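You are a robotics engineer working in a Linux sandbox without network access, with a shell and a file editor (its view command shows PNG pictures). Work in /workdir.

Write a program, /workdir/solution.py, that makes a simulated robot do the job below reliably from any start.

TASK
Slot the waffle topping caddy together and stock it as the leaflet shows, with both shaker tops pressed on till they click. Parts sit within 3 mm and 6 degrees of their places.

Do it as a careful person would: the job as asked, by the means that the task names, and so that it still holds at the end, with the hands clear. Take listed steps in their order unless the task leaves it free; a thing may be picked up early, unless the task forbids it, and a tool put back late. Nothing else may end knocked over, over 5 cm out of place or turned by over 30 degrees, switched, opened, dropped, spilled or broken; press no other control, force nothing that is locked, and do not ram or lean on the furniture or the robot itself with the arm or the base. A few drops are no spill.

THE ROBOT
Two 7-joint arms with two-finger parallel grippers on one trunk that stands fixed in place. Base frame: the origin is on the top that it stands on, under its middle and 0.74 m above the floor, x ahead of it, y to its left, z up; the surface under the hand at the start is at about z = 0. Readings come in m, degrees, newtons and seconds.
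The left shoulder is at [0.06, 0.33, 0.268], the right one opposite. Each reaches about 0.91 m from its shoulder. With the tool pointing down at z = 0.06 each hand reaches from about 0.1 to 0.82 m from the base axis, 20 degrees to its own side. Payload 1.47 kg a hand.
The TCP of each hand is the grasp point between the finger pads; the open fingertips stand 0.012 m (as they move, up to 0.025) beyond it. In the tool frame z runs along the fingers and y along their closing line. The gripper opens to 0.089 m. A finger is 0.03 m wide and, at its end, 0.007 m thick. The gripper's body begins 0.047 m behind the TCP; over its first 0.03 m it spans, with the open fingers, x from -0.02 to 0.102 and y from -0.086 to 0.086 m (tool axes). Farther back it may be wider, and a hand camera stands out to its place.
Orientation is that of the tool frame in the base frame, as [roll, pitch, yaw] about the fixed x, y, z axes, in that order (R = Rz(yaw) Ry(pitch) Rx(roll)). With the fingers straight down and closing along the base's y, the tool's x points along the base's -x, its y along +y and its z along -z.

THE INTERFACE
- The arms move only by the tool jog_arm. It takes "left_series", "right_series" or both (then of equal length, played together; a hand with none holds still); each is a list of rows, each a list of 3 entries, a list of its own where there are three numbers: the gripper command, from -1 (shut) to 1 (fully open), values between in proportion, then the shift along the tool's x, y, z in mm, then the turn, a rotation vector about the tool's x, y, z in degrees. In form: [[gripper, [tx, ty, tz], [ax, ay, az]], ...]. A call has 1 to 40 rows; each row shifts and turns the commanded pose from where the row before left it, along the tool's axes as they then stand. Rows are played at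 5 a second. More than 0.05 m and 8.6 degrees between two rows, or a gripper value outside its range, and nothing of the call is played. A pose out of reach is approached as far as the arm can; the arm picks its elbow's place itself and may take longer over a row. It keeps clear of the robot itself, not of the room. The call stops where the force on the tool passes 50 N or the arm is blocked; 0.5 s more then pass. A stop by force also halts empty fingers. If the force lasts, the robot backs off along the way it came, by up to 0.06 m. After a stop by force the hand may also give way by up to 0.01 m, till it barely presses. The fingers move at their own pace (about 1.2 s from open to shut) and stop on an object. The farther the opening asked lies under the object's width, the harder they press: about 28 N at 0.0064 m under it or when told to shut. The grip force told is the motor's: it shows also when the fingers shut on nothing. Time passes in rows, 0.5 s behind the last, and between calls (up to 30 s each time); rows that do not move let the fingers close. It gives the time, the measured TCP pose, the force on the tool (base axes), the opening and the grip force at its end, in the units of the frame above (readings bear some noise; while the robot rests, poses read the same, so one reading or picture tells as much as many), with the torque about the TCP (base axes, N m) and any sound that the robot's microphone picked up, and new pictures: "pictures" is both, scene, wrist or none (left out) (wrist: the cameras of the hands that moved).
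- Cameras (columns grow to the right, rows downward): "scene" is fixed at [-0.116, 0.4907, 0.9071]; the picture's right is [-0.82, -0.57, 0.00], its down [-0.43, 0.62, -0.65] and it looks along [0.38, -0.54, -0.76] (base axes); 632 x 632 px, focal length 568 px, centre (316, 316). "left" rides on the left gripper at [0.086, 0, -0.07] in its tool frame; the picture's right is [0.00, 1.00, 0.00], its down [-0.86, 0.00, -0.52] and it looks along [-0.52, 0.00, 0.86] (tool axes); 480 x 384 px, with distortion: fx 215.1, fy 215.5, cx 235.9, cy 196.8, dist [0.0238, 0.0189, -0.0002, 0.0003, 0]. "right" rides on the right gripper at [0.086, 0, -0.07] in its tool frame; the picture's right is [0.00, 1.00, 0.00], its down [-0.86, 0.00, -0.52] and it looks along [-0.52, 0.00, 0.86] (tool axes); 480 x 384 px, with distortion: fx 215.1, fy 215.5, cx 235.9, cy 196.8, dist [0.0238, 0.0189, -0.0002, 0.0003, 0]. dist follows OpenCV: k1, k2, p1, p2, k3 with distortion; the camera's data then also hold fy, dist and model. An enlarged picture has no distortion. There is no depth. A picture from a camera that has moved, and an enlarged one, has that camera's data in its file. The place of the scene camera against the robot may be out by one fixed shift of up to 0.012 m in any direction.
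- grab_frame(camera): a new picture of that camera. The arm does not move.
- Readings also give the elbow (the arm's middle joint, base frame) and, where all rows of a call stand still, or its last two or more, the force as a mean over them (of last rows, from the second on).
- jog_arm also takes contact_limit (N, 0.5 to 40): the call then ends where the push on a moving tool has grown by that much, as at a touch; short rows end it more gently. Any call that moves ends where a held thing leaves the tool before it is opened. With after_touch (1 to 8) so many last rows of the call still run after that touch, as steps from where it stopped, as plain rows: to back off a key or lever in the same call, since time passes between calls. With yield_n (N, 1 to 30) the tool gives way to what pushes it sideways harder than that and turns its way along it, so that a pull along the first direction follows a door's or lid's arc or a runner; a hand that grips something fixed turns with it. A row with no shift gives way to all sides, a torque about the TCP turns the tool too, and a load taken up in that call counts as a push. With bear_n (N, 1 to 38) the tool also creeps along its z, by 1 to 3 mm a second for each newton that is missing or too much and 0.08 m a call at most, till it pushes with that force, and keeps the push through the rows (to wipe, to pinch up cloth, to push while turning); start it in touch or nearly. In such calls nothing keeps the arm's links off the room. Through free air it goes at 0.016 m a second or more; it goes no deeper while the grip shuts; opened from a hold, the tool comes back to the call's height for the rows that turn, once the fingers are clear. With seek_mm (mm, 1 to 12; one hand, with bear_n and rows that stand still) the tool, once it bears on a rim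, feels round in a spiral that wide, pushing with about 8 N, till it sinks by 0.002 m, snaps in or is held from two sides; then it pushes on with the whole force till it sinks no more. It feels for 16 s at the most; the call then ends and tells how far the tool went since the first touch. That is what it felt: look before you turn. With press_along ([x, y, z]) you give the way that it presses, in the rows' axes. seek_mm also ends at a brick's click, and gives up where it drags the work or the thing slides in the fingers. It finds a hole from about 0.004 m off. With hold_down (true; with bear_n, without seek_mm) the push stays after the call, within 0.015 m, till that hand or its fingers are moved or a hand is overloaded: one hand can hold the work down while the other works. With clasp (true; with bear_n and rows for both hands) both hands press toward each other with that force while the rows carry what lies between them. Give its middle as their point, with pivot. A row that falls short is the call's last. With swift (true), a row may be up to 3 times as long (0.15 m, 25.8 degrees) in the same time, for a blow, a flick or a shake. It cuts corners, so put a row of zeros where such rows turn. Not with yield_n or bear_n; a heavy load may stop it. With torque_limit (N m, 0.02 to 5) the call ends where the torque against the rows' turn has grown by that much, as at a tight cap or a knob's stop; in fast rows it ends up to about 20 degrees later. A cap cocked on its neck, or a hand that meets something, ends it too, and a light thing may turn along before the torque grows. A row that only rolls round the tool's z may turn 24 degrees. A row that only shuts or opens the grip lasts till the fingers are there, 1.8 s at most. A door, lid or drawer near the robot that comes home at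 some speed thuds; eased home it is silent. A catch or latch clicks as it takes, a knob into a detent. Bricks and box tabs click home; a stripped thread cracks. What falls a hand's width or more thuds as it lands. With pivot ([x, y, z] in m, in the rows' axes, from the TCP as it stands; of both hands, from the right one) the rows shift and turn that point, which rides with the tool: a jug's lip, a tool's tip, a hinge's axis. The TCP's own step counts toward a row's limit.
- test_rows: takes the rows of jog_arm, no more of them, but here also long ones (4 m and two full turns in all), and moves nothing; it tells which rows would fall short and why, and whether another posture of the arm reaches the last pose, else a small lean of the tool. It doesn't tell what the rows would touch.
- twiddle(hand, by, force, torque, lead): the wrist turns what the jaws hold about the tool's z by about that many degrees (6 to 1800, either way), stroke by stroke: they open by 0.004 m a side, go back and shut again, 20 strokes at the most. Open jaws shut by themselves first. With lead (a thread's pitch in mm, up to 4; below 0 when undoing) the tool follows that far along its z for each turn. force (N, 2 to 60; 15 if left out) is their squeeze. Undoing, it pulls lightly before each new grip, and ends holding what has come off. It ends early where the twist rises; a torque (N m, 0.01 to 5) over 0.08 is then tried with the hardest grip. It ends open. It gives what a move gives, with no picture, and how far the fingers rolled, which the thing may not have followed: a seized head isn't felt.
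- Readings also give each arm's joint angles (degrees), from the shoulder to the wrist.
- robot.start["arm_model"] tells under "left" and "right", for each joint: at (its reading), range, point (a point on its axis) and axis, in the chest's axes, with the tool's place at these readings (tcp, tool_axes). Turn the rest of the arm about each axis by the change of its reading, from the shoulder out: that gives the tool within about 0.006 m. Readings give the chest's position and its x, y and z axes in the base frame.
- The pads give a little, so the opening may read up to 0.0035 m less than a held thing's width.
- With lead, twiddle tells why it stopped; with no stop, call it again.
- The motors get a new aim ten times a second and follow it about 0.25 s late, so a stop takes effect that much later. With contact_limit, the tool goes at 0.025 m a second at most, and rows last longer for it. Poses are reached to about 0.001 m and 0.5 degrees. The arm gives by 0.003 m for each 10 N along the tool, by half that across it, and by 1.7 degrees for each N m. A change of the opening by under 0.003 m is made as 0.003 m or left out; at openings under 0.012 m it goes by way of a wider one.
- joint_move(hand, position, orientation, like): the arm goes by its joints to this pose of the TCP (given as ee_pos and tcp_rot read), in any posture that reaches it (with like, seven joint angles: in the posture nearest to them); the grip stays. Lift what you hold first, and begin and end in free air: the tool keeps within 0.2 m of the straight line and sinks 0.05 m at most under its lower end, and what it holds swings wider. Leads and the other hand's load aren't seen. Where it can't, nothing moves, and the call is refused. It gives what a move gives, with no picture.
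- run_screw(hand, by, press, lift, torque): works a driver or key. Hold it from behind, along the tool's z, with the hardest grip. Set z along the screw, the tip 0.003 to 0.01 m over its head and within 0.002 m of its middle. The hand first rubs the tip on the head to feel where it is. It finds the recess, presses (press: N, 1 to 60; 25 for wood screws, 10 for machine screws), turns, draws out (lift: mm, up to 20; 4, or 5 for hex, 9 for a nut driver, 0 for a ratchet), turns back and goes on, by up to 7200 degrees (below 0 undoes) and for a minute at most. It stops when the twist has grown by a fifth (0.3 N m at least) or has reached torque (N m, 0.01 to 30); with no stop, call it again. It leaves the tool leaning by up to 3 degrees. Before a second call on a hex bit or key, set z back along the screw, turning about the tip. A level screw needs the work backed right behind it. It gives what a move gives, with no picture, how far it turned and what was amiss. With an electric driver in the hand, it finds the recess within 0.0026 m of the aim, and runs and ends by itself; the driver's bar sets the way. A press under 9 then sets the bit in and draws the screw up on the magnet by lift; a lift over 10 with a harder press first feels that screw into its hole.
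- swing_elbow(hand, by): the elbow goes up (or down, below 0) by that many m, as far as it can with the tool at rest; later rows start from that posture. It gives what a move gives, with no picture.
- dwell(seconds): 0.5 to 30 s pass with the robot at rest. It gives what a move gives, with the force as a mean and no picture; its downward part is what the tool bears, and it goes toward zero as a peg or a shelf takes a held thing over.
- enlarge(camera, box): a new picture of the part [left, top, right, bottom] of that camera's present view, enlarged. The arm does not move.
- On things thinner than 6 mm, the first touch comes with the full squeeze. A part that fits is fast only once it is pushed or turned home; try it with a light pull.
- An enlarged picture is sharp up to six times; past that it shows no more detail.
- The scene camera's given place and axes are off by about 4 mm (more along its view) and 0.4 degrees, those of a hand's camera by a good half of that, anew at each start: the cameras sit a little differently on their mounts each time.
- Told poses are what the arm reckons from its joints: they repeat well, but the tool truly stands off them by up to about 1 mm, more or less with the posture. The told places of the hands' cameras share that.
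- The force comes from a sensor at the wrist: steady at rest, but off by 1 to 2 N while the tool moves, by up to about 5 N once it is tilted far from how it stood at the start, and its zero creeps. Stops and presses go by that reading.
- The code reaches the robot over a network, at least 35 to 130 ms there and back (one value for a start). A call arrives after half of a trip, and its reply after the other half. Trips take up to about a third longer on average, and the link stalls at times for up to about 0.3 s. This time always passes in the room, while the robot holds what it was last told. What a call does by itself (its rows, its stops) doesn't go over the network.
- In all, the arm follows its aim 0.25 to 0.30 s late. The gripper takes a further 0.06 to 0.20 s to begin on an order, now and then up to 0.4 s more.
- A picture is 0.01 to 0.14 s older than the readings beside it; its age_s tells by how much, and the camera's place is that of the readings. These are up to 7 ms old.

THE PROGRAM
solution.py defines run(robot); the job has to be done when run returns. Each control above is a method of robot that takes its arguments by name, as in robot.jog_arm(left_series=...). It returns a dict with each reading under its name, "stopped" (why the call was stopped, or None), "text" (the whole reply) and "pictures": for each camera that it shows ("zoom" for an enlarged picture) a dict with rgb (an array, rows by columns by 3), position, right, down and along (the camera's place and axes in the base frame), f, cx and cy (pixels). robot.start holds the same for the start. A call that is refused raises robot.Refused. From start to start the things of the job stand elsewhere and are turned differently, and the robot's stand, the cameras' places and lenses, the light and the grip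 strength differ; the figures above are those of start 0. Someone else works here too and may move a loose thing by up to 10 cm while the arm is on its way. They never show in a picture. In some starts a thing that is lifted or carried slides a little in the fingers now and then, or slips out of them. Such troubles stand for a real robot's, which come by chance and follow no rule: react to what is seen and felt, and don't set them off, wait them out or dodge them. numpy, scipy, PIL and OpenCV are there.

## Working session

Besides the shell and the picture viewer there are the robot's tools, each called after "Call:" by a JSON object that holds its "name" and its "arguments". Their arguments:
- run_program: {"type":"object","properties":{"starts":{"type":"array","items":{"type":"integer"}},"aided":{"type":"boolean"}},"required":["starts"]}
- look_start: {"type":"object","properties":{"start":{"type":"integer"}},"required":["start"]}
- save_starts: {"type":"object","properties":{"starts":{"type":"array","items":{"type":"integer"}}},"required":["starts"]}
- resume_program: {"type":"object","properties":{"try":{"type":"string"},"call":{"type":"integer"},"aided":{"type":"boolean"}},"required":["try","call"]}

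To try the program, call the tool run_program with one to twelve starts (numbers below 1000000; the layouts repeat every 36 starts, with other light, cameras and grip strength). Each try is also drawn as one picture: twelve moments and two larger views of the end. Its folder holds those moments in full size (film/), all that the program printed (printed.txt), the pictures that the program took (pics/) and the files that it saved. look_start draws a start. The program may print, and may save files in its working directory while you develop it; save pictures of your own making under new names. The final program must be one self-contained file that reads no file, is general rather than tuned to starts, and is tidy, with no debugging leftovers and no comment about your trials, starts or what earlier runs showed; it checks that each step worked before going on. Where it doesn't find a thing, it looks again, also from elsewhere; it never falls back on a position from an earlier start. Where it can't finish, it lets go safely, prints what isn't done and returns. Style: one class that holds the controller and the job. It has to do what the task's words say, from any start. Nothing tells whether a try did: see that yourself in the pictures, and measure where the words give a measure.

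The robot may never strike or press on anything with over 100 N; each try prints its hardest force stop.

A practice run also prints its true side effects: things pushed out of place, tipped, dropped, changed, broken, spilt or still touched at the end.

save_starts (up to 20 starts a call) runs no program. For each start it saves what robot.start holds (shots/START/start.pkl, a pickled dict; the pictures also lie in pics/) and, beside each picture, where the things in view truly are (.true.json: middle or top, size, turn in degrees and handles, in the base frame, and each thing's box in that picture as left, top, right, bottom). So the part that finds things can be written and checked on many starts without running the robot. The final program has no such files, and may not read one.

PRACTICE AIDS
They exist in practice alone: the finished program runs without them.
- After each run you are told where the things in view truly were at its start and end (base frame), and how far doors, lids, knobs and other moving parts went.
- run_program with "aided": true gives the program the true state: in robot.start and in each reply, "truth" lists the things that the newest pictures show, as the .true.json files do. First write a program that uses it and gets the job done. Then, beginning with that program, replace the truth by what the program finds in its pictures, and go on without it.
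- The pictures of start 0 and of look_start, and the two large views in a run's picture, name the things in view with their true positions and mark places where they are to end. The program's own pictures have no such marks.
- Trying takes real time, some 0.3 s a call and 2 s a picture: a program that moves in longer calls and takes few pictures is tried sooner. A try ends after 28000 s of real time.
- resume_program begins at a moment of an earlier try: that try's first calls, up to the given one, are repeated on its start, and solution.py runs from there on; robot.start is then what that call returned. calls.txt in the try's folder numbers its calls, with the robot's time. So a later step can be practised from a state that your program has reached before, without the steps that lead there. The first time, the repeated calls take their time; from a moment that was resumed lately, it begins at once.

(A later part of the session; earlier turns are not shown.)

```bash
cd /workdir && cat src/30_see.py
```

```text
    # ------------------------------------------------------------------ seeing

    @staticmethod
    def camera_pose(picture):
        pose = frame(*1000 * np.array(picture["position"]))
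        pose[:3, :3] = Rotation.from_matrix(np.array([picture[axis] for axis in ("right", "down", "along")]).T).as_matrix()
        return pose

    def look(self, hand, points=None):
        """An undistorted picture from a hand's camera, enlarged as far as keeps the given points in it."""
        lens = self.robot.start["pictures"][hand]
        size = np.array(lens["rgb"].shape[1::-1])
        low, high = np.zeros(2), size
        if points is not None:
            seen = carried(inverse(self.tool(hand) @ self.mount[hand]), points)
            pixels = np.clip(lens["f"] * seen[:, :2] / np.maximum(seen[:, 2:], 1) + (lens["cx"], lens["cy"]), 0, size)
            half = size / 2 * np.clip(np.max(np.ptp(pixels, axis=0) / size), 1 / 6, 1)
            middle = np.clip((pixels.min(0) + pixels.max(0)) / 2, half, size - half)
            low, high = middle - half, middle + half
        picture = self.robot.enlarge(camera=hand, box=[int(round(v)) for v in (*low, *high)])["pictures"]["zoom"]
        return self.view(hand, picture)

    def view(self, hand, picture):
        told = self.camera_pose(picture)
        return SimpleNamespace(hand=hand, rgb=np.asarray(picture["rgb"], np.float32), told=told, tool=told @ inverse(self.mount[hand]),
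                               gap=self.gap(hand), f=picture["f"], centre=np.array([picture["cx"], picture["cy"]]) - 0.5)

    def camera(self, view):
        return view.told @ self.mount_error[view.hand]

    @staticmethod
    def pixels(view, seen):
        """Where points of the camera's frame lie in a view."""
        return view.f * seen[..., :2] / np.maximum(seen[..., 2:], 1) + view.centre

    @staticmethod
    def sample(image, pixels):
        pixels = pixels.astype(np.float32)
        return cv2.remap(image, pixels[..., 0], pixels[..., 1], cv2.INTER_LINEAR, borderMode=cv2.BORDER_REPLICATE)

    def likeness(self, hand, rgb, colour, faint=False):
        """How well pixels match a colour, or a faint shade of it, from 0 to 1; colours are taken against the table's."""
        logs = np.log(rgb + 4) - self.table_colour[hand]
        light, chroma = logs[..., 1], logs[..., ::2] - logs[..., 1:2]
        saturation = norm(chroma, axis=-1)
        if colour == "table":
            return ramp(saturation, 0.11, 0.06) * ramp(light, -0.8, -0.55) * ramp(light, 0.36, 0.24)
        if colour == "white":
            return ramp(norm(chroma - (0.035, -0.055), axis=-1), 0.11, 0.07) * ramp(light, 0.1, 0.32)
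        if colour == "cream":
            return ramp(norm(chroma - (0.04, -0.08), axis=-1), 0.07, 0.04) * ramp(light, -0.1, 0.15)
        hue, tolerance, least, most = COLOURS[colour]
        if faint:
            tolerance, least = 1.3 * tolerance, 0.17
        off = np.abs(wrapped(np.degrees(np.arctan2(chroma[..., 1], chroma[..., 0])) - hue))
        return ramp(off, 1.3 * tolerance, 0.8 * tolerance) * ramp(saturation, 0.7 * least, 1.1 * least) * ramp(saturation, 1.1 * most, 0.9 * most)

    @staticmethod
    @lru_cache
    def edges(kind):
        """Points along the edges of a thing, each with its direction and the normals of the two faces that meet there."""
        if kind in PLATES:
            thickness, half = PLATES[kind]
            outline = [(-x, z) for x, z in half] + half[::-1]
            rings = np.array([[(x, y, z) for x, z in outline] for y in (-thickness / 2, thickness / 2)], float)
        else:
            angles = np.radians(np.arange(0, 360, 8))
            rings = np.array([np.c_[r * np.cos(angles), r * np.sin(angles), 0 * angles + z] for r, z in PROFILES[kind]])
        following = np.roll(rings, -1, axis=1)
        cap = np.broadcast_to(rings[-1].mean(0) - rings[0].mean(0), rings[:1].shape)
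        faces = np.concatenate([-cap, np.cross(following - rings, np.roll(rings, -1, axis=0) - rings)[:-1], cap])
        faces /= norm(faces, axis=-1, keepdims=True)
        sides = faces[1:-1]
        lines = np.concatenate([np.stack([following, rings, faces[:-1], faces[1:]], 2).reshape(-1, 4, 3),
                                np.stack([rings[:-1], rings[1:], np.roll(sides, 1, axis=1), sides], 2).reshape(-1, 4, 3)])
        if kind == "base":
            corners = np.array([(x * INNER_X, y * INNER_Y, RIM) for x, y in ((1, 1), (-1, 1), (-1, -1), (1, -1))])
            inner = [(b, a, (0, 0, 1), np.cross((0, 0, 1), b - a) / norm(b - a)) for a, b in zip(corners, np.roll(corners, -1, 0))]
            lines = np.concatenate([lines, inner])
        found = []
        for start, end, one, other in lines:
            length = norm(end - start)
            count = max(int(length / (1.2 if length < 20 and kind in PLATES else 3)), 1) * bool(start[0] or end[0])
            found += [(start + (end - start) * (i + 0.5) / count, (end - start) / length, one, other) for i in range(count)]
        return np.array(found)

    @staticmethod
    @lru_cache
    def section(kind):
        """A map, four cells to the mm, of the half outline of a thing."""
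        half = PLATES[kind][1] if kind in PLATES else PROFILES[kind]
        corners = np.rint(4 * (np.array([(0, half[0][1]), *half, (0, half[-1][1])]) + (0, 1))).astype(np.int32)
        return cv2.erode(cv2.fillPoly(np.zeros((560, 560), np.uint8), [corners], 1), np.ones((3, 3))) > 0

    def within(self, kind, points):
        """Which points of a thing's own frame lie inside it."""
        x, y, z = np.moveaxis(points, -1, 0)
        cells = np.clip(np.rint(4 * np.array([z + 1, np.abs(x) if kind in PLATES else np.hypot(x, y)])), 0, 559).astype(int)
        return self.section(kind)[tuple(cells)] & (kind in ROUND or np.abs(y) < PLATES[kind][0] / 2 - 0.3)

    def hidden(self, view, thing, pose, points):
        """Which points of a thing are hidden in a view by the gripper, by other things or by the thing itself."""
        eye = carried(inverse(pose), self.camera(view)[:3, 3])
        rays = points[:, None] + np.linspace(0.1, 1, 30)[:, None] ** 2 * (eye - points)[:, None]
        x, y, z = np.moveaxis(carried(inverse(view.tool) @ pose, rays), -1, 0)
        outward = np.abs(y) - view.gap / 2
        ends = tip_reach(view.gap) + 3 - 36 * (outward > 15) - 0.6 * np.maximum(outward - 15, 0)
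        covered = (np.abs(x) < 18) & (outward > -1.5) & (z < ends) | (x < 40) & (z < -42)
        covered |= (carried(pose, rays)[..., 2] < height_of("rest")) & (thing.colour == "wood" and not fallen(pose))
        prisms = self.prisms((thing.name, "rest"), near=(carried(pose, (0, 0, 0)), 350))
        beside, above = self.separation(carried(pose, rays).reshape(-1, 3), prisms)
        covered |= (np.maximum(beside, above) < -0.5).any(1).reshape(x.shape)
        return (covered | self.within(thing.kind, rays) & (thing.kind != "base")).any(1)

    def measure(self, view, thing, pose, reach):
        """Finds the edges of the picture that lie within reach of a thing's edges, square to them."""
        camera = self.camera(view)
        points, along, one, other = self.edges(thing.kind).transpose(1, 0, 2)
        sight = carried(inverse(pose), camera[:3, 3]) - points
        front = np.stack([np.sum(sight * one, 1), np.sum(sight * other, 1)]) > 0
        bend = np.sum(one * other, 1, keepdims=True)
        inner = (thing.kind == "base") & np.all(np.abs(points[:, :2]) < (99, 63), 1)
        outline = (front[0] != front[1]) | inner
        crease = front.all(0) & (bend[:, 0] < 0.9) & (thing.kind != "base")
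        to_camera = inverse(camera) @ pose
        at = self.pixels(view, carried(to_camera, points))
        keep = (outline | crease) & (np.sum(np.cross(one, other) * along, 1) > 0)
        keep &= np.all((at > 4) & (at < np.array(view.rgb.shape[1::-1]) - 5), 1)
        keep[keep] = ~self.hidden(view, thing, pose, points[keep])
        if keep.sum() < 8:
            return None
        inward = np.where(front[0, :, None], bend * one - other, bend * other - one)[keep]
        points, at, outline = points[keep], at[keep], outline[keep]
        tangent = self.pixels(view, carried(to_camera, points + along[keep])) - at
        length = norm(tangent, axis=1, keepdims=True)
        tangent /= length + 1e-9
        normal = tangent[:, ::-1] * (1, -1)
        normal *= -np.sign(np.sum(normal * (self.pixels(view, carried(to_camera, points + inward)) - at), 1, keepdims=True))
        scale = view.f / np.median(carried(to_camera, points)[:, 2])
        steps = np.arange(-int(reach * scale) - 6, int(reach * scale) + 7)
        smooth = cv2.GaussianBlur(view.rgb ** 2, (0, 0), 0.7)
        line = at[:, None] + steps[:, None] * normal[:, None]
        linear = np.mean([self.sample(smooth, line + side * tangent[:, None]) for side in (-2, -1, 0, 1, 2)], 0)
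        profile = np.sqrt(linear)
        slope = norm(np.roll(linear, -1, 1) - np.roll(linear, 1, 1), axis=2)
        before, after = np.roll(slope, 1, 1), np.roll(slope, -1, 1)
        contrast = 75 * slope / ((profile.mean(2) + 5) * (profile.mean(2) + 50))
        strength = contrast ** 2 / (contrast ** 2 + 60) * (slope >= before) * (slope > after)
        strength[:, :3] = strength[:, -3:] = 0
        if thing.colour in COLOURS:
            glare, light = ramp(profile[..., 0], 244, 252), np.log(profile.mean(2) + 4)
            like = np.maximum(self.likeness(view.hand, profile, thing.colour, faint=True), glare * (thing.colour == "wood"))
            darker = ramp(np.roll(light, 3, 1) - np.roll(light, -3, 1), 0.05, 0.3)
            gate = np.roll(like, 2, 1) * np.where(outline[:, None], np.maximum(1 - np.roll(like, -3, 1), darker), 0.7)
            strength *= np.maximum(gate, 0.6 * (thing.kind in ROUND))
        offset = steps + np.clip((after - before) / (2 * (2 * slope - before - after) + 1e-6), -0.5, 0.5)
        return SimpleNamespace(view=view, points=points, at=at, normal=normal, scale=scale, steps=steps, offset=offset,
                               strength=strength, weight=ramp(length[:, 0] / scale, 0, 0.6))

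    def match(self, views, thing, placing, spread, search=True):
        """Fits a thing's edges to views.

        placing(values) gives the thing's pose and the error of the camera's mount; spread tells how far each
        value may be from zero. Returns the values and the share of the edges that was found.
        """
        spread, values, quality = np.array(spread, float), np.zeros(len(spread)), 0.0

        def moved(m, trial):
            pose, error = placing(trial)
            return np.sum((self.pixels(m.view, carried(inverse(m.view.told @ error) @ pose, m.points)) - m.at) * m.normal, 1)

        for window in ((None, 1.5, 0.7, 0.4) if search else (3.0, 3.0, 1.5, 0.7, 0.4)):
            reach = 2 * spread.max() if window is None else 3 * window
            measured = [m for m in (self.measure(view, thing, placing(values)[0], reach) for view in views) if m]
            if not measured:
                return values, 0.0
            rates = [np.stack([moved(m, values + step) - moved(m, values) for step in np.eye(len(values)) / 10], 1) * 10 for m in measured]
            if window is None:
                values = self.best_on_grid(measured, rates, spread)
                continue
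            change = np.zeros(len(values))
            for _ in range(5):
                normal, pull, found = np.diag(3 / spread ** 2), -3 * (values / spread ** 2), []
                for m, rate in zip(measured, rates):
                    sigma = max(window * m.scale, 0.9)
                    miss = m.offset - (moved(m, values) + rate @ change)[:, None]
                    support = m.strength * np.exp(-(miss / sigma) ** 2 / 2)
                    best = np.arange(len(miss)), support.argmax(1)
                    weight = m.weight * support[best] / sigma ** 2
                    normal += rate.T @ (rate * weight[:, None])
                    pull += rate.T @ (weight * (miss[best] + rate @ change))
                    found.append(np.c_[support[best] * m.weight, m.weight])
                change = np.linalg.solve(normal, pull)
            values = values + change
            quality = np.divide(*np.vstack(found).sum(0))
        return values, quality

    @staticmethod
    def best_on_grid(measured, rates, spread):
        """The values within their spread at which the most edges are met."""
        travel = np.sqrt(np.mean(np.vstack([rate / m.scale for m, rate in zip(measured, rates)]) ** 2, 0))
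        axes = [np.linspace(-s, s, 2 * min(int(s * t / 0.7) + 1, 10) + 1) for s, t in zip(spread, travel)]
        grid = np.stack(np.meshgrid(*axes), -1).reshape(-1, len(spread))
        score = np.zeros(len(grid))
        for m, rate in zip(measured, rates):
            width = 2 * int(0.7 * m.scale) + 1
            near = cv2.GaussianBlur(cv2.dilate(m.strength, np.ones((1, width))), (2 * width + 1, 1), 0) * m.weight[:, None]
            index = np.clip(np.rint(grid @ rate.T).astype(int) - m.steps[0], 0, len(m.steps) - 1)
            score += near[np.arange(len(near)), index].sum(1)
        return grid[np.argmax(score * (1 - 0.03 * np.sum((grid / spread) ** 2, 1)))]

    def match_holes(self, view, thing, placing, spread):
        """Fits the ring of holes in a shaker top to a view, as match does with edges."""
        spread = np.array(spread, float)

        def on_face(values, pixels):
            camera = inverse(placing(values)[0] @ frame(z=height_of(thing.kind))) @ self.camera(view)
            rays = np.c_[(pixels - view.centre) / view.f, np.ones(len(pixels))] @ camera[:3, :3].T
            return camera[:2, 3] - rays[:, :2] * camera[2, 3] / rays[:, 2:]

        size = view.f / norm(carried(placing(0 * spread)[0], (0, 0, height_of(thing.kind))) - view.told[:3, 3])
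        light = np.log(view.rgb.mean(2) + 4)
        spots = cv2.GaussianBlur(light, (0, 0), 1.4 * size) - cv2.GaussianBlur(light, (0, 0), 0.5 * size)
        rows, columns = np.nonzero((spots > 0.05) & (spots == cv2.dilate(spots, np.ones((2 * int(1.2 * size) + 1,) * 2))))
        dy, dx = np.gradient(spots)
        bends = np.c_[np.gradient(dx, axis=1)[rows, columns], np.gradient(dy, axis=0)[rows, columns]]
        pixels = np.c_[columns, rows] - np.clip(np.c_[dx[rows, columns], dy[rows, columns]] / np.minimum(bends, -1e-6), -1, 1)
        pixels = pixels[(bends.max(1) < 0.2 * bends.min(1)) & (norm(on_face(0 * spread, pixels), axis=1) < 2 * spread.max() + 12)]
        if len(pixels) < 7:
            return 0 * spread, 0.0
        places = on_face(0 * spread, pixels)
        middles = box_points(*[(-2 * spread.max(), 2 * spread.max())] * 2, (0, 0), 0.5)[::2, :2]
        misses = np.abs(norm(places - middles[:, None], axis=2) - HOLE_RING)
        ring = pixels[misses[np.exp(-misses ** 2).sum(1).argmax()] < 1.3]
        if len(ring) < 7:
            return 0 * spread, 0.0

        def residuals(values):
            holes = on_face(values, ring) @ (1, 1j)
            phase = np.mean(np.exp(12j * np.angle(holes)))
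            return np.r_[np.abs(holes) - HOLE_RING, np.angle(np.exp(12j * np.angle(holes)) / phase) * HOLE_RING / 12, 0.05 * values / spread]

        values = least_squares(lambda v: np.r_[residuals(v)[:len(ring)], 0.05 * v / spread], 0 * spread, loss="soft_l1", f_scale=0.2).x
        fit = least_squares(residuals, values, loss="cauchy", f_scale=0.15)
        count = np.sum(np.hypot(*fit.fun[:2 * len(ring)].reshape(2, -1)) < 0.5)
        return fit.x, count / 12 * (count >= 7)

    def refine(self, views, thing, spread, pivot):
        """A thing's pose from views and how well it fits; spread gives its play along and about the axes of a pivot."""
        free = np.flatnonzero(spread)

        def placing(values):
            return pivot @ nudge(values @ np.eye(6)[free]) @ inverse(pivot) @ thing.pose, self.mount_error[views[0].hand]

        if thing.kind in ("top", "capped") and len(views) == 1 and not fallen(thing.pose):
            values, quality = self.match_holes(views[0], thing, placing, np.array(spread)[free])
        else:
            values, quality = self.match(views, thing, placing, np.array(spread)[free], search=len(free) < 6)
        return placing(values)[0], quality

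    def look_at(self, hand, thing, margin=12):
        """A picture that is filled by a thing and a margin round it."""
        length, width = np.max([(abs(x) + a + r, abs(y) + b + r) for x, y, a, b, r, _ in PRISMS[thing.kind]], 0) + margin
        return self.look(hand, carried(thing.pose, box_points((-length, length), (-width, width), (0, height_of(thing.kind)), 999)))

    def locate(self, hand, thing, shift=10.0, spin=4.0):
        """Brings the pose of a thing that may have been shifted up to date, and tells whether the thing was there."""
        spread = (shift, shift, 7 * (hand not in self.calibrated), 0, 0, spin * (thing.kind not in ROUND or fallen(thing.pose)))
        pivot = frame(*middle_of(thing.kind, thing.pose), bearing(thing.pose[:, int(thing.kind in ROUND)]))
        pose, quality = self.refine([self.look_at(hand, thing, shift + 6)], thing, spread, pivot)
        if quality < GOOD_FIT[thing.kind] * (0.7 if fallen(pose) else 1):
            return False
        self.note(thing, at_height(pose, thing.pose[2, 3]))
        return True

    def see_load(self, hand):
        """The pose in which a hand's camera sees its load, or None."""
        thing = self.load[hand]
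        view, pivot = self.look_at(hand, thing), thing.pose @ frame(z=GRIPS[thing.kind][2])
        for slide, pitch in ((6, 2), (12, 12)):
            pose, quality = self.refine([view], thing, (slide, 1, slide + 2, 0, pitch, 0.5 * (thing.kind not in ROUND)), pivot)
            if quality >= GOOD_FIT[thing.kind]:
                return pose
        return None

    def measure_grasp(self, hand):
        """How the hand holds its load just now: the tool's pose in the frame of the thing."""
        thing, pose = self.load[hand], self.see_load(hand)
        if pose is None:
            raise RuntimeError(f"the {thing.name} sits askew in the {hand} hand")
        thing.pose = pose @ inverse(thing.distortion)
        return inverse(thing.pose) @ self.tool(hand)

    def calibrate(self, hand):
        """Finds how a hand's camera truly sits, from views of the base from many sides and heights."""
        base = self.things["base"]
        azimuth, _, _ = self.polar(hand, base.pose)
        over = frame(*base.pose[:2, 3], 250, azimuth)
        poses = [over @ frame(yaw=twist) @ pointing_down(0) for twist in (-120, -60, 0, 60, 120)]
        poses += [at_height(pose, 130) for pose in poses[::-1]]
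        poses = [pose for pose in poses if self.strain(hand, pose) < 6
                 and self.clearance(carried(pose, self.hand_points(20)), self.prisms()) > 20]
        if len(poses) < 3:
            return
        self.use(hand)
        self.overlook(hand, base.pose)
        self.opening[hand], views = 20, []
        for pose in poses:
            way = self.way_to(hand, pose)
            if self.reaches(hand, way):
                self.go(hand, way)
                if not views and not self.locate(hand, base):
                    self.search(base)
                    return
                views.append(self.look_at(hand, base))

        def placing(values):
            return base.pose @ frame(*values[:2], 0, values[2]), self.mount_error[hand] @ nudge(values[3:])

        for _ in range(3 * (len(views) >= 3)):
            values, quality = self.match(views, base, placing, (5, 5, 2, 3, 3, 3, 0.3, 0.3, 0.3), search=False)
            base.pose, self.mount_error[hand] = placing(values)
        if len(views) >= 3 and quality >= GOOD_FIT["base"]:
            self.calibrated.append(hand)
        else:
            self.mount_error[hand] = np.eye(4)
```

```bash
cd /workdir && cat src/40_find.py
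```

```text
    # ----------------------------------------------------------------- finding

    def trust(self, view):
        """How much each pixel of a view tells: nothing where the gripper is, and most straight down."""
        rows, columns = np.indices(view.rgb.shape[:2])
        rays = np.dstack([columns - view.centre[0], rows - view.centre[1], 0 * rows + view.f])
        trust = (np.minimum(rays @ view.told[2, :3] / norm(rays, axis=2), 0) ** 2).astype(np.float32)
        for part in self.gripper_parts(view.gap):
            outline = self.pixels(view, carried(inverse(view.told) @ view.tool, part))
            cv2.fillConvexPoly(trust, cv2.convexHull(outline.astype(np.int32)), 0)
        return cv2.erode(trust, np.ones((9, 9)))

    def homography(self, view, height, area):
        """Maps the cells of a level plane over an area, which is given by its corners, to the pixels of a view."""
        plane = inverse(self.camera(view)) @ frame(*area[0], height)
        lens = np.array([[view.f, 0, view.centre[0]], [0, view.f, view.centre[1]], [0, 0, 1]])
        return lens @ plane[:3, [0, 1, 3]] * (MAP_STEP, MAP_STEP, 1)

    def flatten(self, view, image, height, area):
        """An image of a view as it falls on a level plane."""
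        size = [round(side / MAP_STEP) + 1 for side in np.subtract(area[1], area[0])]
        return cv2.warpPerspective(image.astype(np.float32), self.homography(view, height, area), size, flags=cv2.INTER_LINEAR | cv2.WARP_INVERSE_MAP)

    def learn_table_colour(self, hand, views):
        """Takes the commonest colour in front of the robot for that of the table."""
        samples = []
        for view in views:
            flat = self.flatten(view, np.dstack([np.log(view.rgb + 4), self.trust(view)]), 0, ((60, -420), (440, 420)))
            samples.append(flat[cv2.erode(flat[..., 3], np.ones((3, 3))) > 0.3, :3])
        samples = np.vstack(samples)
        middle = np.median(samples, 0)
        for width in (0.15, 0.08, 0.05):
            off = samples - middle
            middle = np.median(samples[(np.ptp(off, axis=1) < width) & (np.abs(off[:, 1]) < 0.5)], 0)
        self.table_colour[hand] = middle.astype(np.float32)

    def colour_maps(self, views, colour, heights, area):
        """For each height, a map of the share of the views that show a colour there."""
        images = [np.dstack([self.likeness(v.hand, v.rgb, colour), np.ones(v.rgb.shape[:2])]) * self.trust(v)[..., None] for v in views]
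        sums = [sum(self.flatten(view, image, height, area) for view, image in zip(views, images)) for height in heights]
        return [total[..., 0] / (total[..., 1] + 0.15) for total in sums]

    def circle_map(self, views, radius, height, area):
        """A map of how clearly the views show a level circle round each point."""
        total = 0
        for view in views:
            flat = self.flatten(view, np.dstack([np.log(cv2.GaussianBlur(view.rgb, (0, 0), 0.8).mean(2) + 4), self.trust(view)]), height, area)
            dy, dx = np.gradient(flat[..., 0])
            trust = cv2.erode(flat[..., 1], np.ones((3, 3)))
            weight = trust / (dx ** 2 + dy ** 2 + 0.02 ** 2)
            total += np.dstack([(dx ** 2 - dy ** 2) * weight, 2 * dx * dy * weight, trust])
        y, x = np.mgrid[-9:10, -9:10] * MAP_STEP
        ring, angle = ramp(np.abs(np.hypot(x, y) - radius), 6, 2), 2 * np.arctan2(y, x)
        return sum(cv2.filter2D(total[..., i] / (total[..., 2] + 0.15), -1, ring * wave(angle) / ring.sum())
                   for i, wave in enumerate((np.cos, np.sin)))

    def candidates(self, views, thing, area, foot=0.0):
        """The likeliest poses for a standing thing: its layers show its colour, bare table is round it, and nothing else stands there."""
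        layers = np.array([(x, y, 1, 0, *rest) for x, y, *rest in PATTERNS[thing.kind]], float)
        heights = layers[:, -1] + foot
        table = self.colour_maps(views, "table", [0], area)[0]
        maps = self.colour_maps(views, thing.colour, heights, area)
        if thing.kind == "bottle":
            maps[-1:] = self.colour_maps(views, "white", heights[-1:], area)
        extent = int(np.max(np.hypot(layers[:, 4], np.abs(layers[:, 1]) + layers[:, 5]) + layers[:, 6] + 35) / MAP_STEP)
        y, x = np.mgrid[-extent:extent + 1, -extent:extent + 1] * MAP_STEP
        best, best_yaw = np.zeros_like(table), np.zeros_like(table)
        for yaw in [0] if thing.kind in ROUND else range(-120, -59, 3) if thing.kind == "leaflet" else range(-180, 0, 4):
            beside, _ = self.separation(carried(frame(yaw=-yaw), np.c_[x.ravel(), y.ravel(), 0 * x.ravel()]), layers)
            beside = beside.T.reshape(-1, *x.shape)
            around = (beside.min(0) > 8) * (beside.min(0) < 32) * 1.0
            around /= around.sum()
            masks = [mask / mask.sum() - around * (thing.colour != "table") for mask in ramp(beside, 2, -2)]
            score = np.prod([np.maximum(cv2.filter2D(layer, -1, mask), 0.02) for layer, mask in zip(maps, masks)], 0) ** (1 / len(maps))
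            if thing.kind == "top":
                score = ramp(score, 0.2, 0.6) * self.circle_map(views, layers[0, -2], heights[0], area)
            score *= ramp(cv2.filter2D(table, -1, around), 0.1, 0.45)
            best_yaw[score > best] = yaw
            best = np.maximum(best, score)
        places = map_places(best.shape, area)
        likely = best > 0.15
        contents = [part.name for part in self.things.values() if part.placed and thing.kind == "base"]
        room = self.separation(places[likely], self.prisms((thing.name, "rest", *contents)))[0].min(1)
        best[likely] *= room > np.max(layers[:, 5] + layers[:, 6]) + (20 if thing.kind == "divider" else -8)
        found = []
        while best.max() > 0.15 and len(found) < 5:
            row, column = np.unravel_index(best.argmax(), best.shape)
            found.append(frame(*places[row, column, :2], foot, best_yaw[row, column]))
            cv2.circle(best, (int(column), int(row)), extent * 2 // 3, 0, -1)
        return found

    def colour_volume(self, views, thing, colour, area):
        """How far the views speak for (1) or against (-1) a colour at each cell over an area, where no known thing hides it."""
        heights = np.arange(0, 200, MAP_STEP)
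        shape = self.flatten(views[0], views[0].rgb, 0, area).shape[:2]
        spots = map_places(shape, area).reshape(-1, 3)
        unlike = [other.name for other in self.things.values() if other.colour != colour]
        reliefs = np.dstack([self.relief(spots, self.prisms((thing.name, *without)), 4, 3).reshape(shape) for without in ((), unlike)])
        votes = weights = 0
        for view in views:
            ground = np.zeros((*view.rgb.shape[:2], 2))
            for height in heights:
                met = cv2.warpPerspective(reliefs, self.homography(view, height, area), view.rgb.shape[1::-1], flags=cv2.INTER_NEAREST) > height
                ground[met] = height
            vote = 2 * self.likeness(view.hand, view.rgb, colour) - 1
            vote = np.where((ground[..., 1] > 0) & (ground[..., 1] >= ground[..., 0]), np.minimum(vote, 0.3), vote)
            image = np.dstack([vote, self.trust(view), ground[..., 0]])
            vote, trust, hiding = np.moveaxis([self.flatten(view, image, height, area) for height in heights], -1, 0)
            trust = trust * (hiding <= heights[:, None, None])
            votes, weights = votes + vote * trust, weights + trust
        return np.where(self.table_room(spots).reshape(shape) > 0, (votes - 0.1) / (weights + 0.2), -1)

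    def probes(self, kind, count):
        """Points in and round a thing, in its own frame, which of them lie inside it, and which of those in a white band."""
        corners = self.edges(kind)[:, 0]
        points = np.random.default_rng(0).uniform(corners.min(0) - 12, corners.max(0) + 12, (count, 3)) * (1, kind in ROUND, 1)
        inside = self.within(kind, points)
        return points, inside, inside & np.any([(low < points[:, 2]) & (points[:, 2] < high) for low, high in WHITE_BANDS.get(kind, [])], 0)

    def fallen_candidates(self, views, thing, area):
        """The likeliest poses for a thing that may lie any way up: its inside shows its colours and its surroundings don't."""
        chance, middle = np.random.default_rng(0), np.array([0, 0, height_of(thing.kind) / 2])
        points, inside, white = self.probes(thing.kind, 500)
        weight = np.where(inside, 1 / inside.sum(), -0.5 / (~inside).sum())
        volume = np.array([self.colour_volume(views, thing, colour, area).T for colour in (thing.colour, "white")])
        volume = np.pad(volume, [(0, 0)] + [(1, 1)] * 3, constant_values=-1)
        origin = np.r_[area[0], 0] - MAP_STEP

        def rating(places, spins):
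            placed = places[:, None] + (points - middle) @ spins.transpose(0, 2, 1)
            cells = np.clip(np.rint((placed - origin) / MAP_STEP).astype(int), (0, 0, 1), np.array(volume.shape[1:]) - 1)
            sunk = np.maximum(-placed[:, inside, 2].min(1), 0)
            return volume[(white.astype(int), *np.moveaxis(cells, -1, 0))] @ weight - sunk / 40

        odds = np.exp(8 * volume[0].ravel())
        places = origin + MAP_STEP * np.transpose(np.unravel_index(chance.choice(odds.size, 6000, p=odds / odds.sum()), volume[0].shape))
        spins = Rotation.from_quat(chance.normal(size=(len(places), 4))).as_matrix()
        scores = rating(places, spins)
        for size, count in zip(np.geomspace(12, 0.8, 150), np.geomspace(1500, 60, 150).astype(int)):
            places, spins, scores = (array[np.argsort(-scores)[:count]] for array in (places, spins, scores))
            moves = chance.normal(0, size, (2, count, 3)) * chance.random((2, count, 1))
            trial = places + moves[0], spins @ Rotation.from_rotvec(moves[1] / 35).as_matrix()
            rated = rating(*trial)
            better = rated > scores
            places[better], spins[better], scores[better] = trial[0][better], trial[1][better], rated[better]
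        found = []
        for index in np.argsort(-scores):
            pose = frame(*places[index]) @ turn(*rotation_vector(spins[index])) @ frame(*-middle)
            if all(norm(pose[:3, 3] - other[:3, 3]) > 12 for other in found):
                found.append(pose)
        return found[:3]

    def colour_fit(self, views, thing):
        """The share of a thing's skin that shows the colour that it should."""
        points, inside, white = self.probes(thing.kind, 2500)
        agreement = [0]
        for view in views:
            near_side = np.sign(carried(inverse(thing.pose), view.told[:3, 3])[1])
            skin = points[inside] + (0, near_side * (PLATES[thing.kind][0] / 2 if thing.kind in PLATES else 0), 0)
            rgb = self.sample(view.rgb, self.pixels(view, carried(inverse(self.camera(view)) @ thing.pose, skin))[None])[0]
            right = np.abs(self.likeness(view.hand, rgb, thing.colour) - white[inside] * (thing.colour != "white"))
            agreement.extend(right[~self.hidden(view, thing, thing.pose, skin)])
        return np.mean(agreement)

    def upended(self, kind, pose):
        return pose @ frame(z=self.edges(kind)[:, 0, 2].max()) @ turn(0, 180, 0)

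    def grounded(self, kind, pose):
        """A thing's pose brought down or up onto the floor under it, if that is near."""
        points = carried(pose, self.edges(kind)[:, 0])
        lowest = frame(*points[points[:, 2].argmin()])
        in_rest = np.all(np.abs((inverse(self.things["rest"].pose) @ pose)[:2, 3]) < 70) and not fallen(pose)
        drop = lowest[2, 3] - (FLOOR if self.in_caddy(lowest) else REST_FLOOR * in_rest)
        return shifted(pose, z=-drop * (drop < 6))

    def examine(self, views, thing, guesses):
        """The pose of a thing that fits close views best, starting from guesses, after how well it fits."""
        def refit(spread):
            pose, quality = self.refine(views, trial, spread, frame(*middle_of(thing.kind, trial.pose)))
            trial.pose = pose @ frame(yaw=bearing(-pose[2]) * (thing.kind in ROUND))
            return quality * (1 + pose[2, 2] / 12)

        trial, fits = posed(thing, None), [(0.0, thing.pose)]
        for trial.pose in guesses if len(views) > 1 else []:
            for spread in ((10, 10, 12, 0, 0, 0), (8,) * 6, (8, 8, 8, 0, 0, 0)):
                refit(spread)
            fits.append((refit((8,) * 6) * self.colour_fit(views, trial), trial.pose))
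            trial.pose = levelled(thing.kind, trial.pose)
            fits.append((1.1 * refit((3, 3, 4, 0, 0, 2)) * self.colour_fit(views, trial), trial.pose))
        return max(fits, key=lambda fit: fit[0])

    def overlook(self, hand, pose, twist=0.0):
        """Takes a hand high up to where its camera looks down on a place."""
        azimuth, distance, _ = self.polar(hand, pose)
        radius = np.clip(distance, 260, 480)
        lean = -np.clip((distance - radius) / 8, 0, 25)
        return self.fly(hand, self.around_shoulder(hand, azimuth, radius, 370, twist) @ pointing_down(lean))

    def nearest_hand(self, pose):
        loaded = [hand for hand in HANDS if self.load[hand]]
        return min(loaded or HANDS, key=lambda hand: self.polar(hand, pose)[1] + 200 * (hand != self.hand))

    def find(self, thing, poses, aside=0.0):
        """Looks, from above or from aside, whether a thing is at one of some poses."""
        last_seen = thing.pose
        for pose in poses:
            self.note(thing, pose)
            self.use(self.nearest_hand(pose))
            if self.overlook(self.hand, shifted(pose, y=aside)) and self.locate(self.hand, thing, 14, 5):
                thing.lost = False
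                return True
        self.note(thing, last_seen)
        return False

    def views_round(self, place, reach):
        """Views from all round of what lies within some reach of a place."""
        self.use(self.nearest_hand(frame(*place)))
        over = frame(*place, self.polar(self.hand, frame(*place))[0])
        corners = place + box_points((-reach, reach), (-reach, reach), (0, 0), 999)
        return [self.look(self.hand, corners) for x, y in VIEWPOINTS if self.overlook(self.hand, over @ frame(x, y))]

    def trace(self, thing, guesses):
        """Examines the places of some guesses one after the other, and yields what examine tells of each."""
        while guesses:
            places = np.array([middle_of(thing.kind, pose) for pose in guesses])
            near = norm(places - places[0], axis=1) < 40
            views = self.views_round(places[0], max(height_of(thing.kind) / 2, PRISMS[thing.kind][0][2], 24) + 18)
            yield self.examine(views, thing, list(compress(guesses, near)))
            guesses = list(compress(guesses, ~near))

    def survey(self, swing=0.0):
        """Views of the whole table, from places that are swung round the shoulders by some angle."""
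        views = []
        for hand in [hand for hand in HANDS if self.load[hand]] or HANDS:
            self.use(hand)
            seen = [self.look(hand) for azimuth, radius, lean in SURVEY[hand]
                    if self.fly(hand, self.around_shoulder(hand, azimuth + swing, radius, 420) @ pointing_down(lean))]
            if hand not in self.table_colour:
                self.learn_table_colour(hand, seen)
            views += seen
        return views

    def search(self, thing):
        """Looks for a thing that has moved or fallen, round the place where it was last seen and then over the whole table."""
        x, y = thing.pose[:2, 3]
        anchor, seats = self.seats(thing)
        likely = [thing.pose]
        if thing is not anchor and apart(thing.pose, anchor.pose @ seats[0]) < 60:
            likely.append(anchor.pose @ seats[0])
        fits = [(0.0, thing.pose)]
        for area in (((x - 240, y - 240), (x + 240, y + 240)),) * 2 + (WORK_AREA,):
            self.wait(3)
            views = self.survey() if area is WORK_AREA else self.views_round((x, y, 0), 200)
            guesses = self.candidates(views, thing, area) if views else []
            if thing.kind in ("base", "top"):
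                if self.find(thing, guesses + likely):
                    return
                guesses = [self.upended("top", pose) for pose in guesses[:2] if thing.kind == "top"]
            elif views:
                lying = self.fallen_candidates(views, thing, area)
                guesses = lying + [self.upended(thing.kind, pose) for pose in lying] + guesses[:2] + likely
            for fit in self.trace(thing, guesses):
                fits.append(fit)
                if fit[0] > SURE_FIT:
                    break
            if fits[-1][0] > SURE_FIT:
                break
        score, pose = max(fits, key=lambda fit: fit[0])
        if score < FAIR_FIT:
            raise RuntimeError(f"the {thing.name} can't be found")
        thing.pose, thing.lost = self.grounded(thing.kind, pose), False

    def recover(self, thing):
        """Finds a lost thing, and looks again at the things round it, which it may have pushed."""
        last_seen = thing.pose
        self.search(thing)
        for other in self.things.values():
            near = min(apart(other.pose, pose) for pose in (last_seen, thing.pose)) < 90 + sum(PRISMS[t.kind][0][2] for t in (thing, other))
            if near and other is not thing and other.kind in GOOD_FIT and not other.placed and not self.find(other, [other.pose]):
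                with suppress(RuntimeError):
                    self.search(other)

    def take_stock(self):
        """Finds all parts, the leaflet and the bare table, and sets the cameras right."""
        wanted = [("base", "base", "brown", 0), ("board", "board", "wood", REST_FLOOR), *((name, "divider", "wood", REST_FLOOR) for name in DIVIDERS),
                  *((name, kind, colour, 0) for name, (kind, colour, _, _) in STOCK.items() if colour != "white"),
                  ("sign", "sign", "green", 0), ("sugar shaker", "shaker", "white", 0), *((name, "top", "table", 0) for name in TOPS)]
        for name, kind, colour, _ in [("leaflet", "leaflet", "cream", 0), *wanted]:
            self.add(name, kind, frame(), colour).lost = True
        views = []
        for side in (0, 1, -1):
            views += self.survey(11 * side)
            self.find_leaflet(views)
            for name, _, _, foot in wanted:
                if self.things[name].lost:
                    self.find(self.things[name], self.candidates(views, self.things[name], WORK_AREA, foot), 120 * side)
            missing = [name for name, _, _, _ in wanted if self.things[name].lost]
            if not missing:
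                break
        else:
            raise RuntimeError("not found: " + ", ".join(missing))
        first, second, board = (self.things[name] for name in (*DIVIDERS, "board"))
        if apart(first.pose, board.pose) < apart(second.pose, board.pose):
            first.pose, second.pose = second.pose, first.pose
        self.add("rest", "rest", at_height(second.pose, 0))
        self.map_table(views)
        for hand in sorted(HANDS, key=lambda hand: hand != self.hand):
            self.calibrate(hand)
        if not self.calibrated:
            raise RuntimeError("no camera gets a good view of the base")

    def find_leaflet(self, views):
        """Finds the leaflet, which leans back and faces the robot, so that the arms can keep clear of it."""
        leaflet, fits = self.things["leaflet"], []
        for pose in self.candidates(views, leaflet, ((300, -1100), (1000, 500))):
            page = pose @ frame(y=-98) @ turn(-29, 0, 0)
            found, quality = self.refine(views, posed(leaflet, page), (16, 16, 0, 0, 0, 5), pose)
            fits.append((quality, found @ inverse(page) @ pose))
        if fits:
            leaflet.pose, leaflet.lost = max(fits, key=lambda fit: fit[0])[1], False

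    def map_table(self, views):
        """Maps how far each place is from where the table ends or carries something that isn't part of the job."""
        table = self.colour_maps(views, "table", [0], WORK_AREA)[0] > 0.4
        beside, _ = self.separation(map_places(table.shape, WORK_AREA)[~table], self.prisms(("leaflet", "post", "left arm", "right arm")))
        table[~table] = beside.min(1) < 60
        self.bare_table = MAP_STEP * cv2.distanceTransform(table.astype(np.uint8), cv2.DIST_L2, 5)
```

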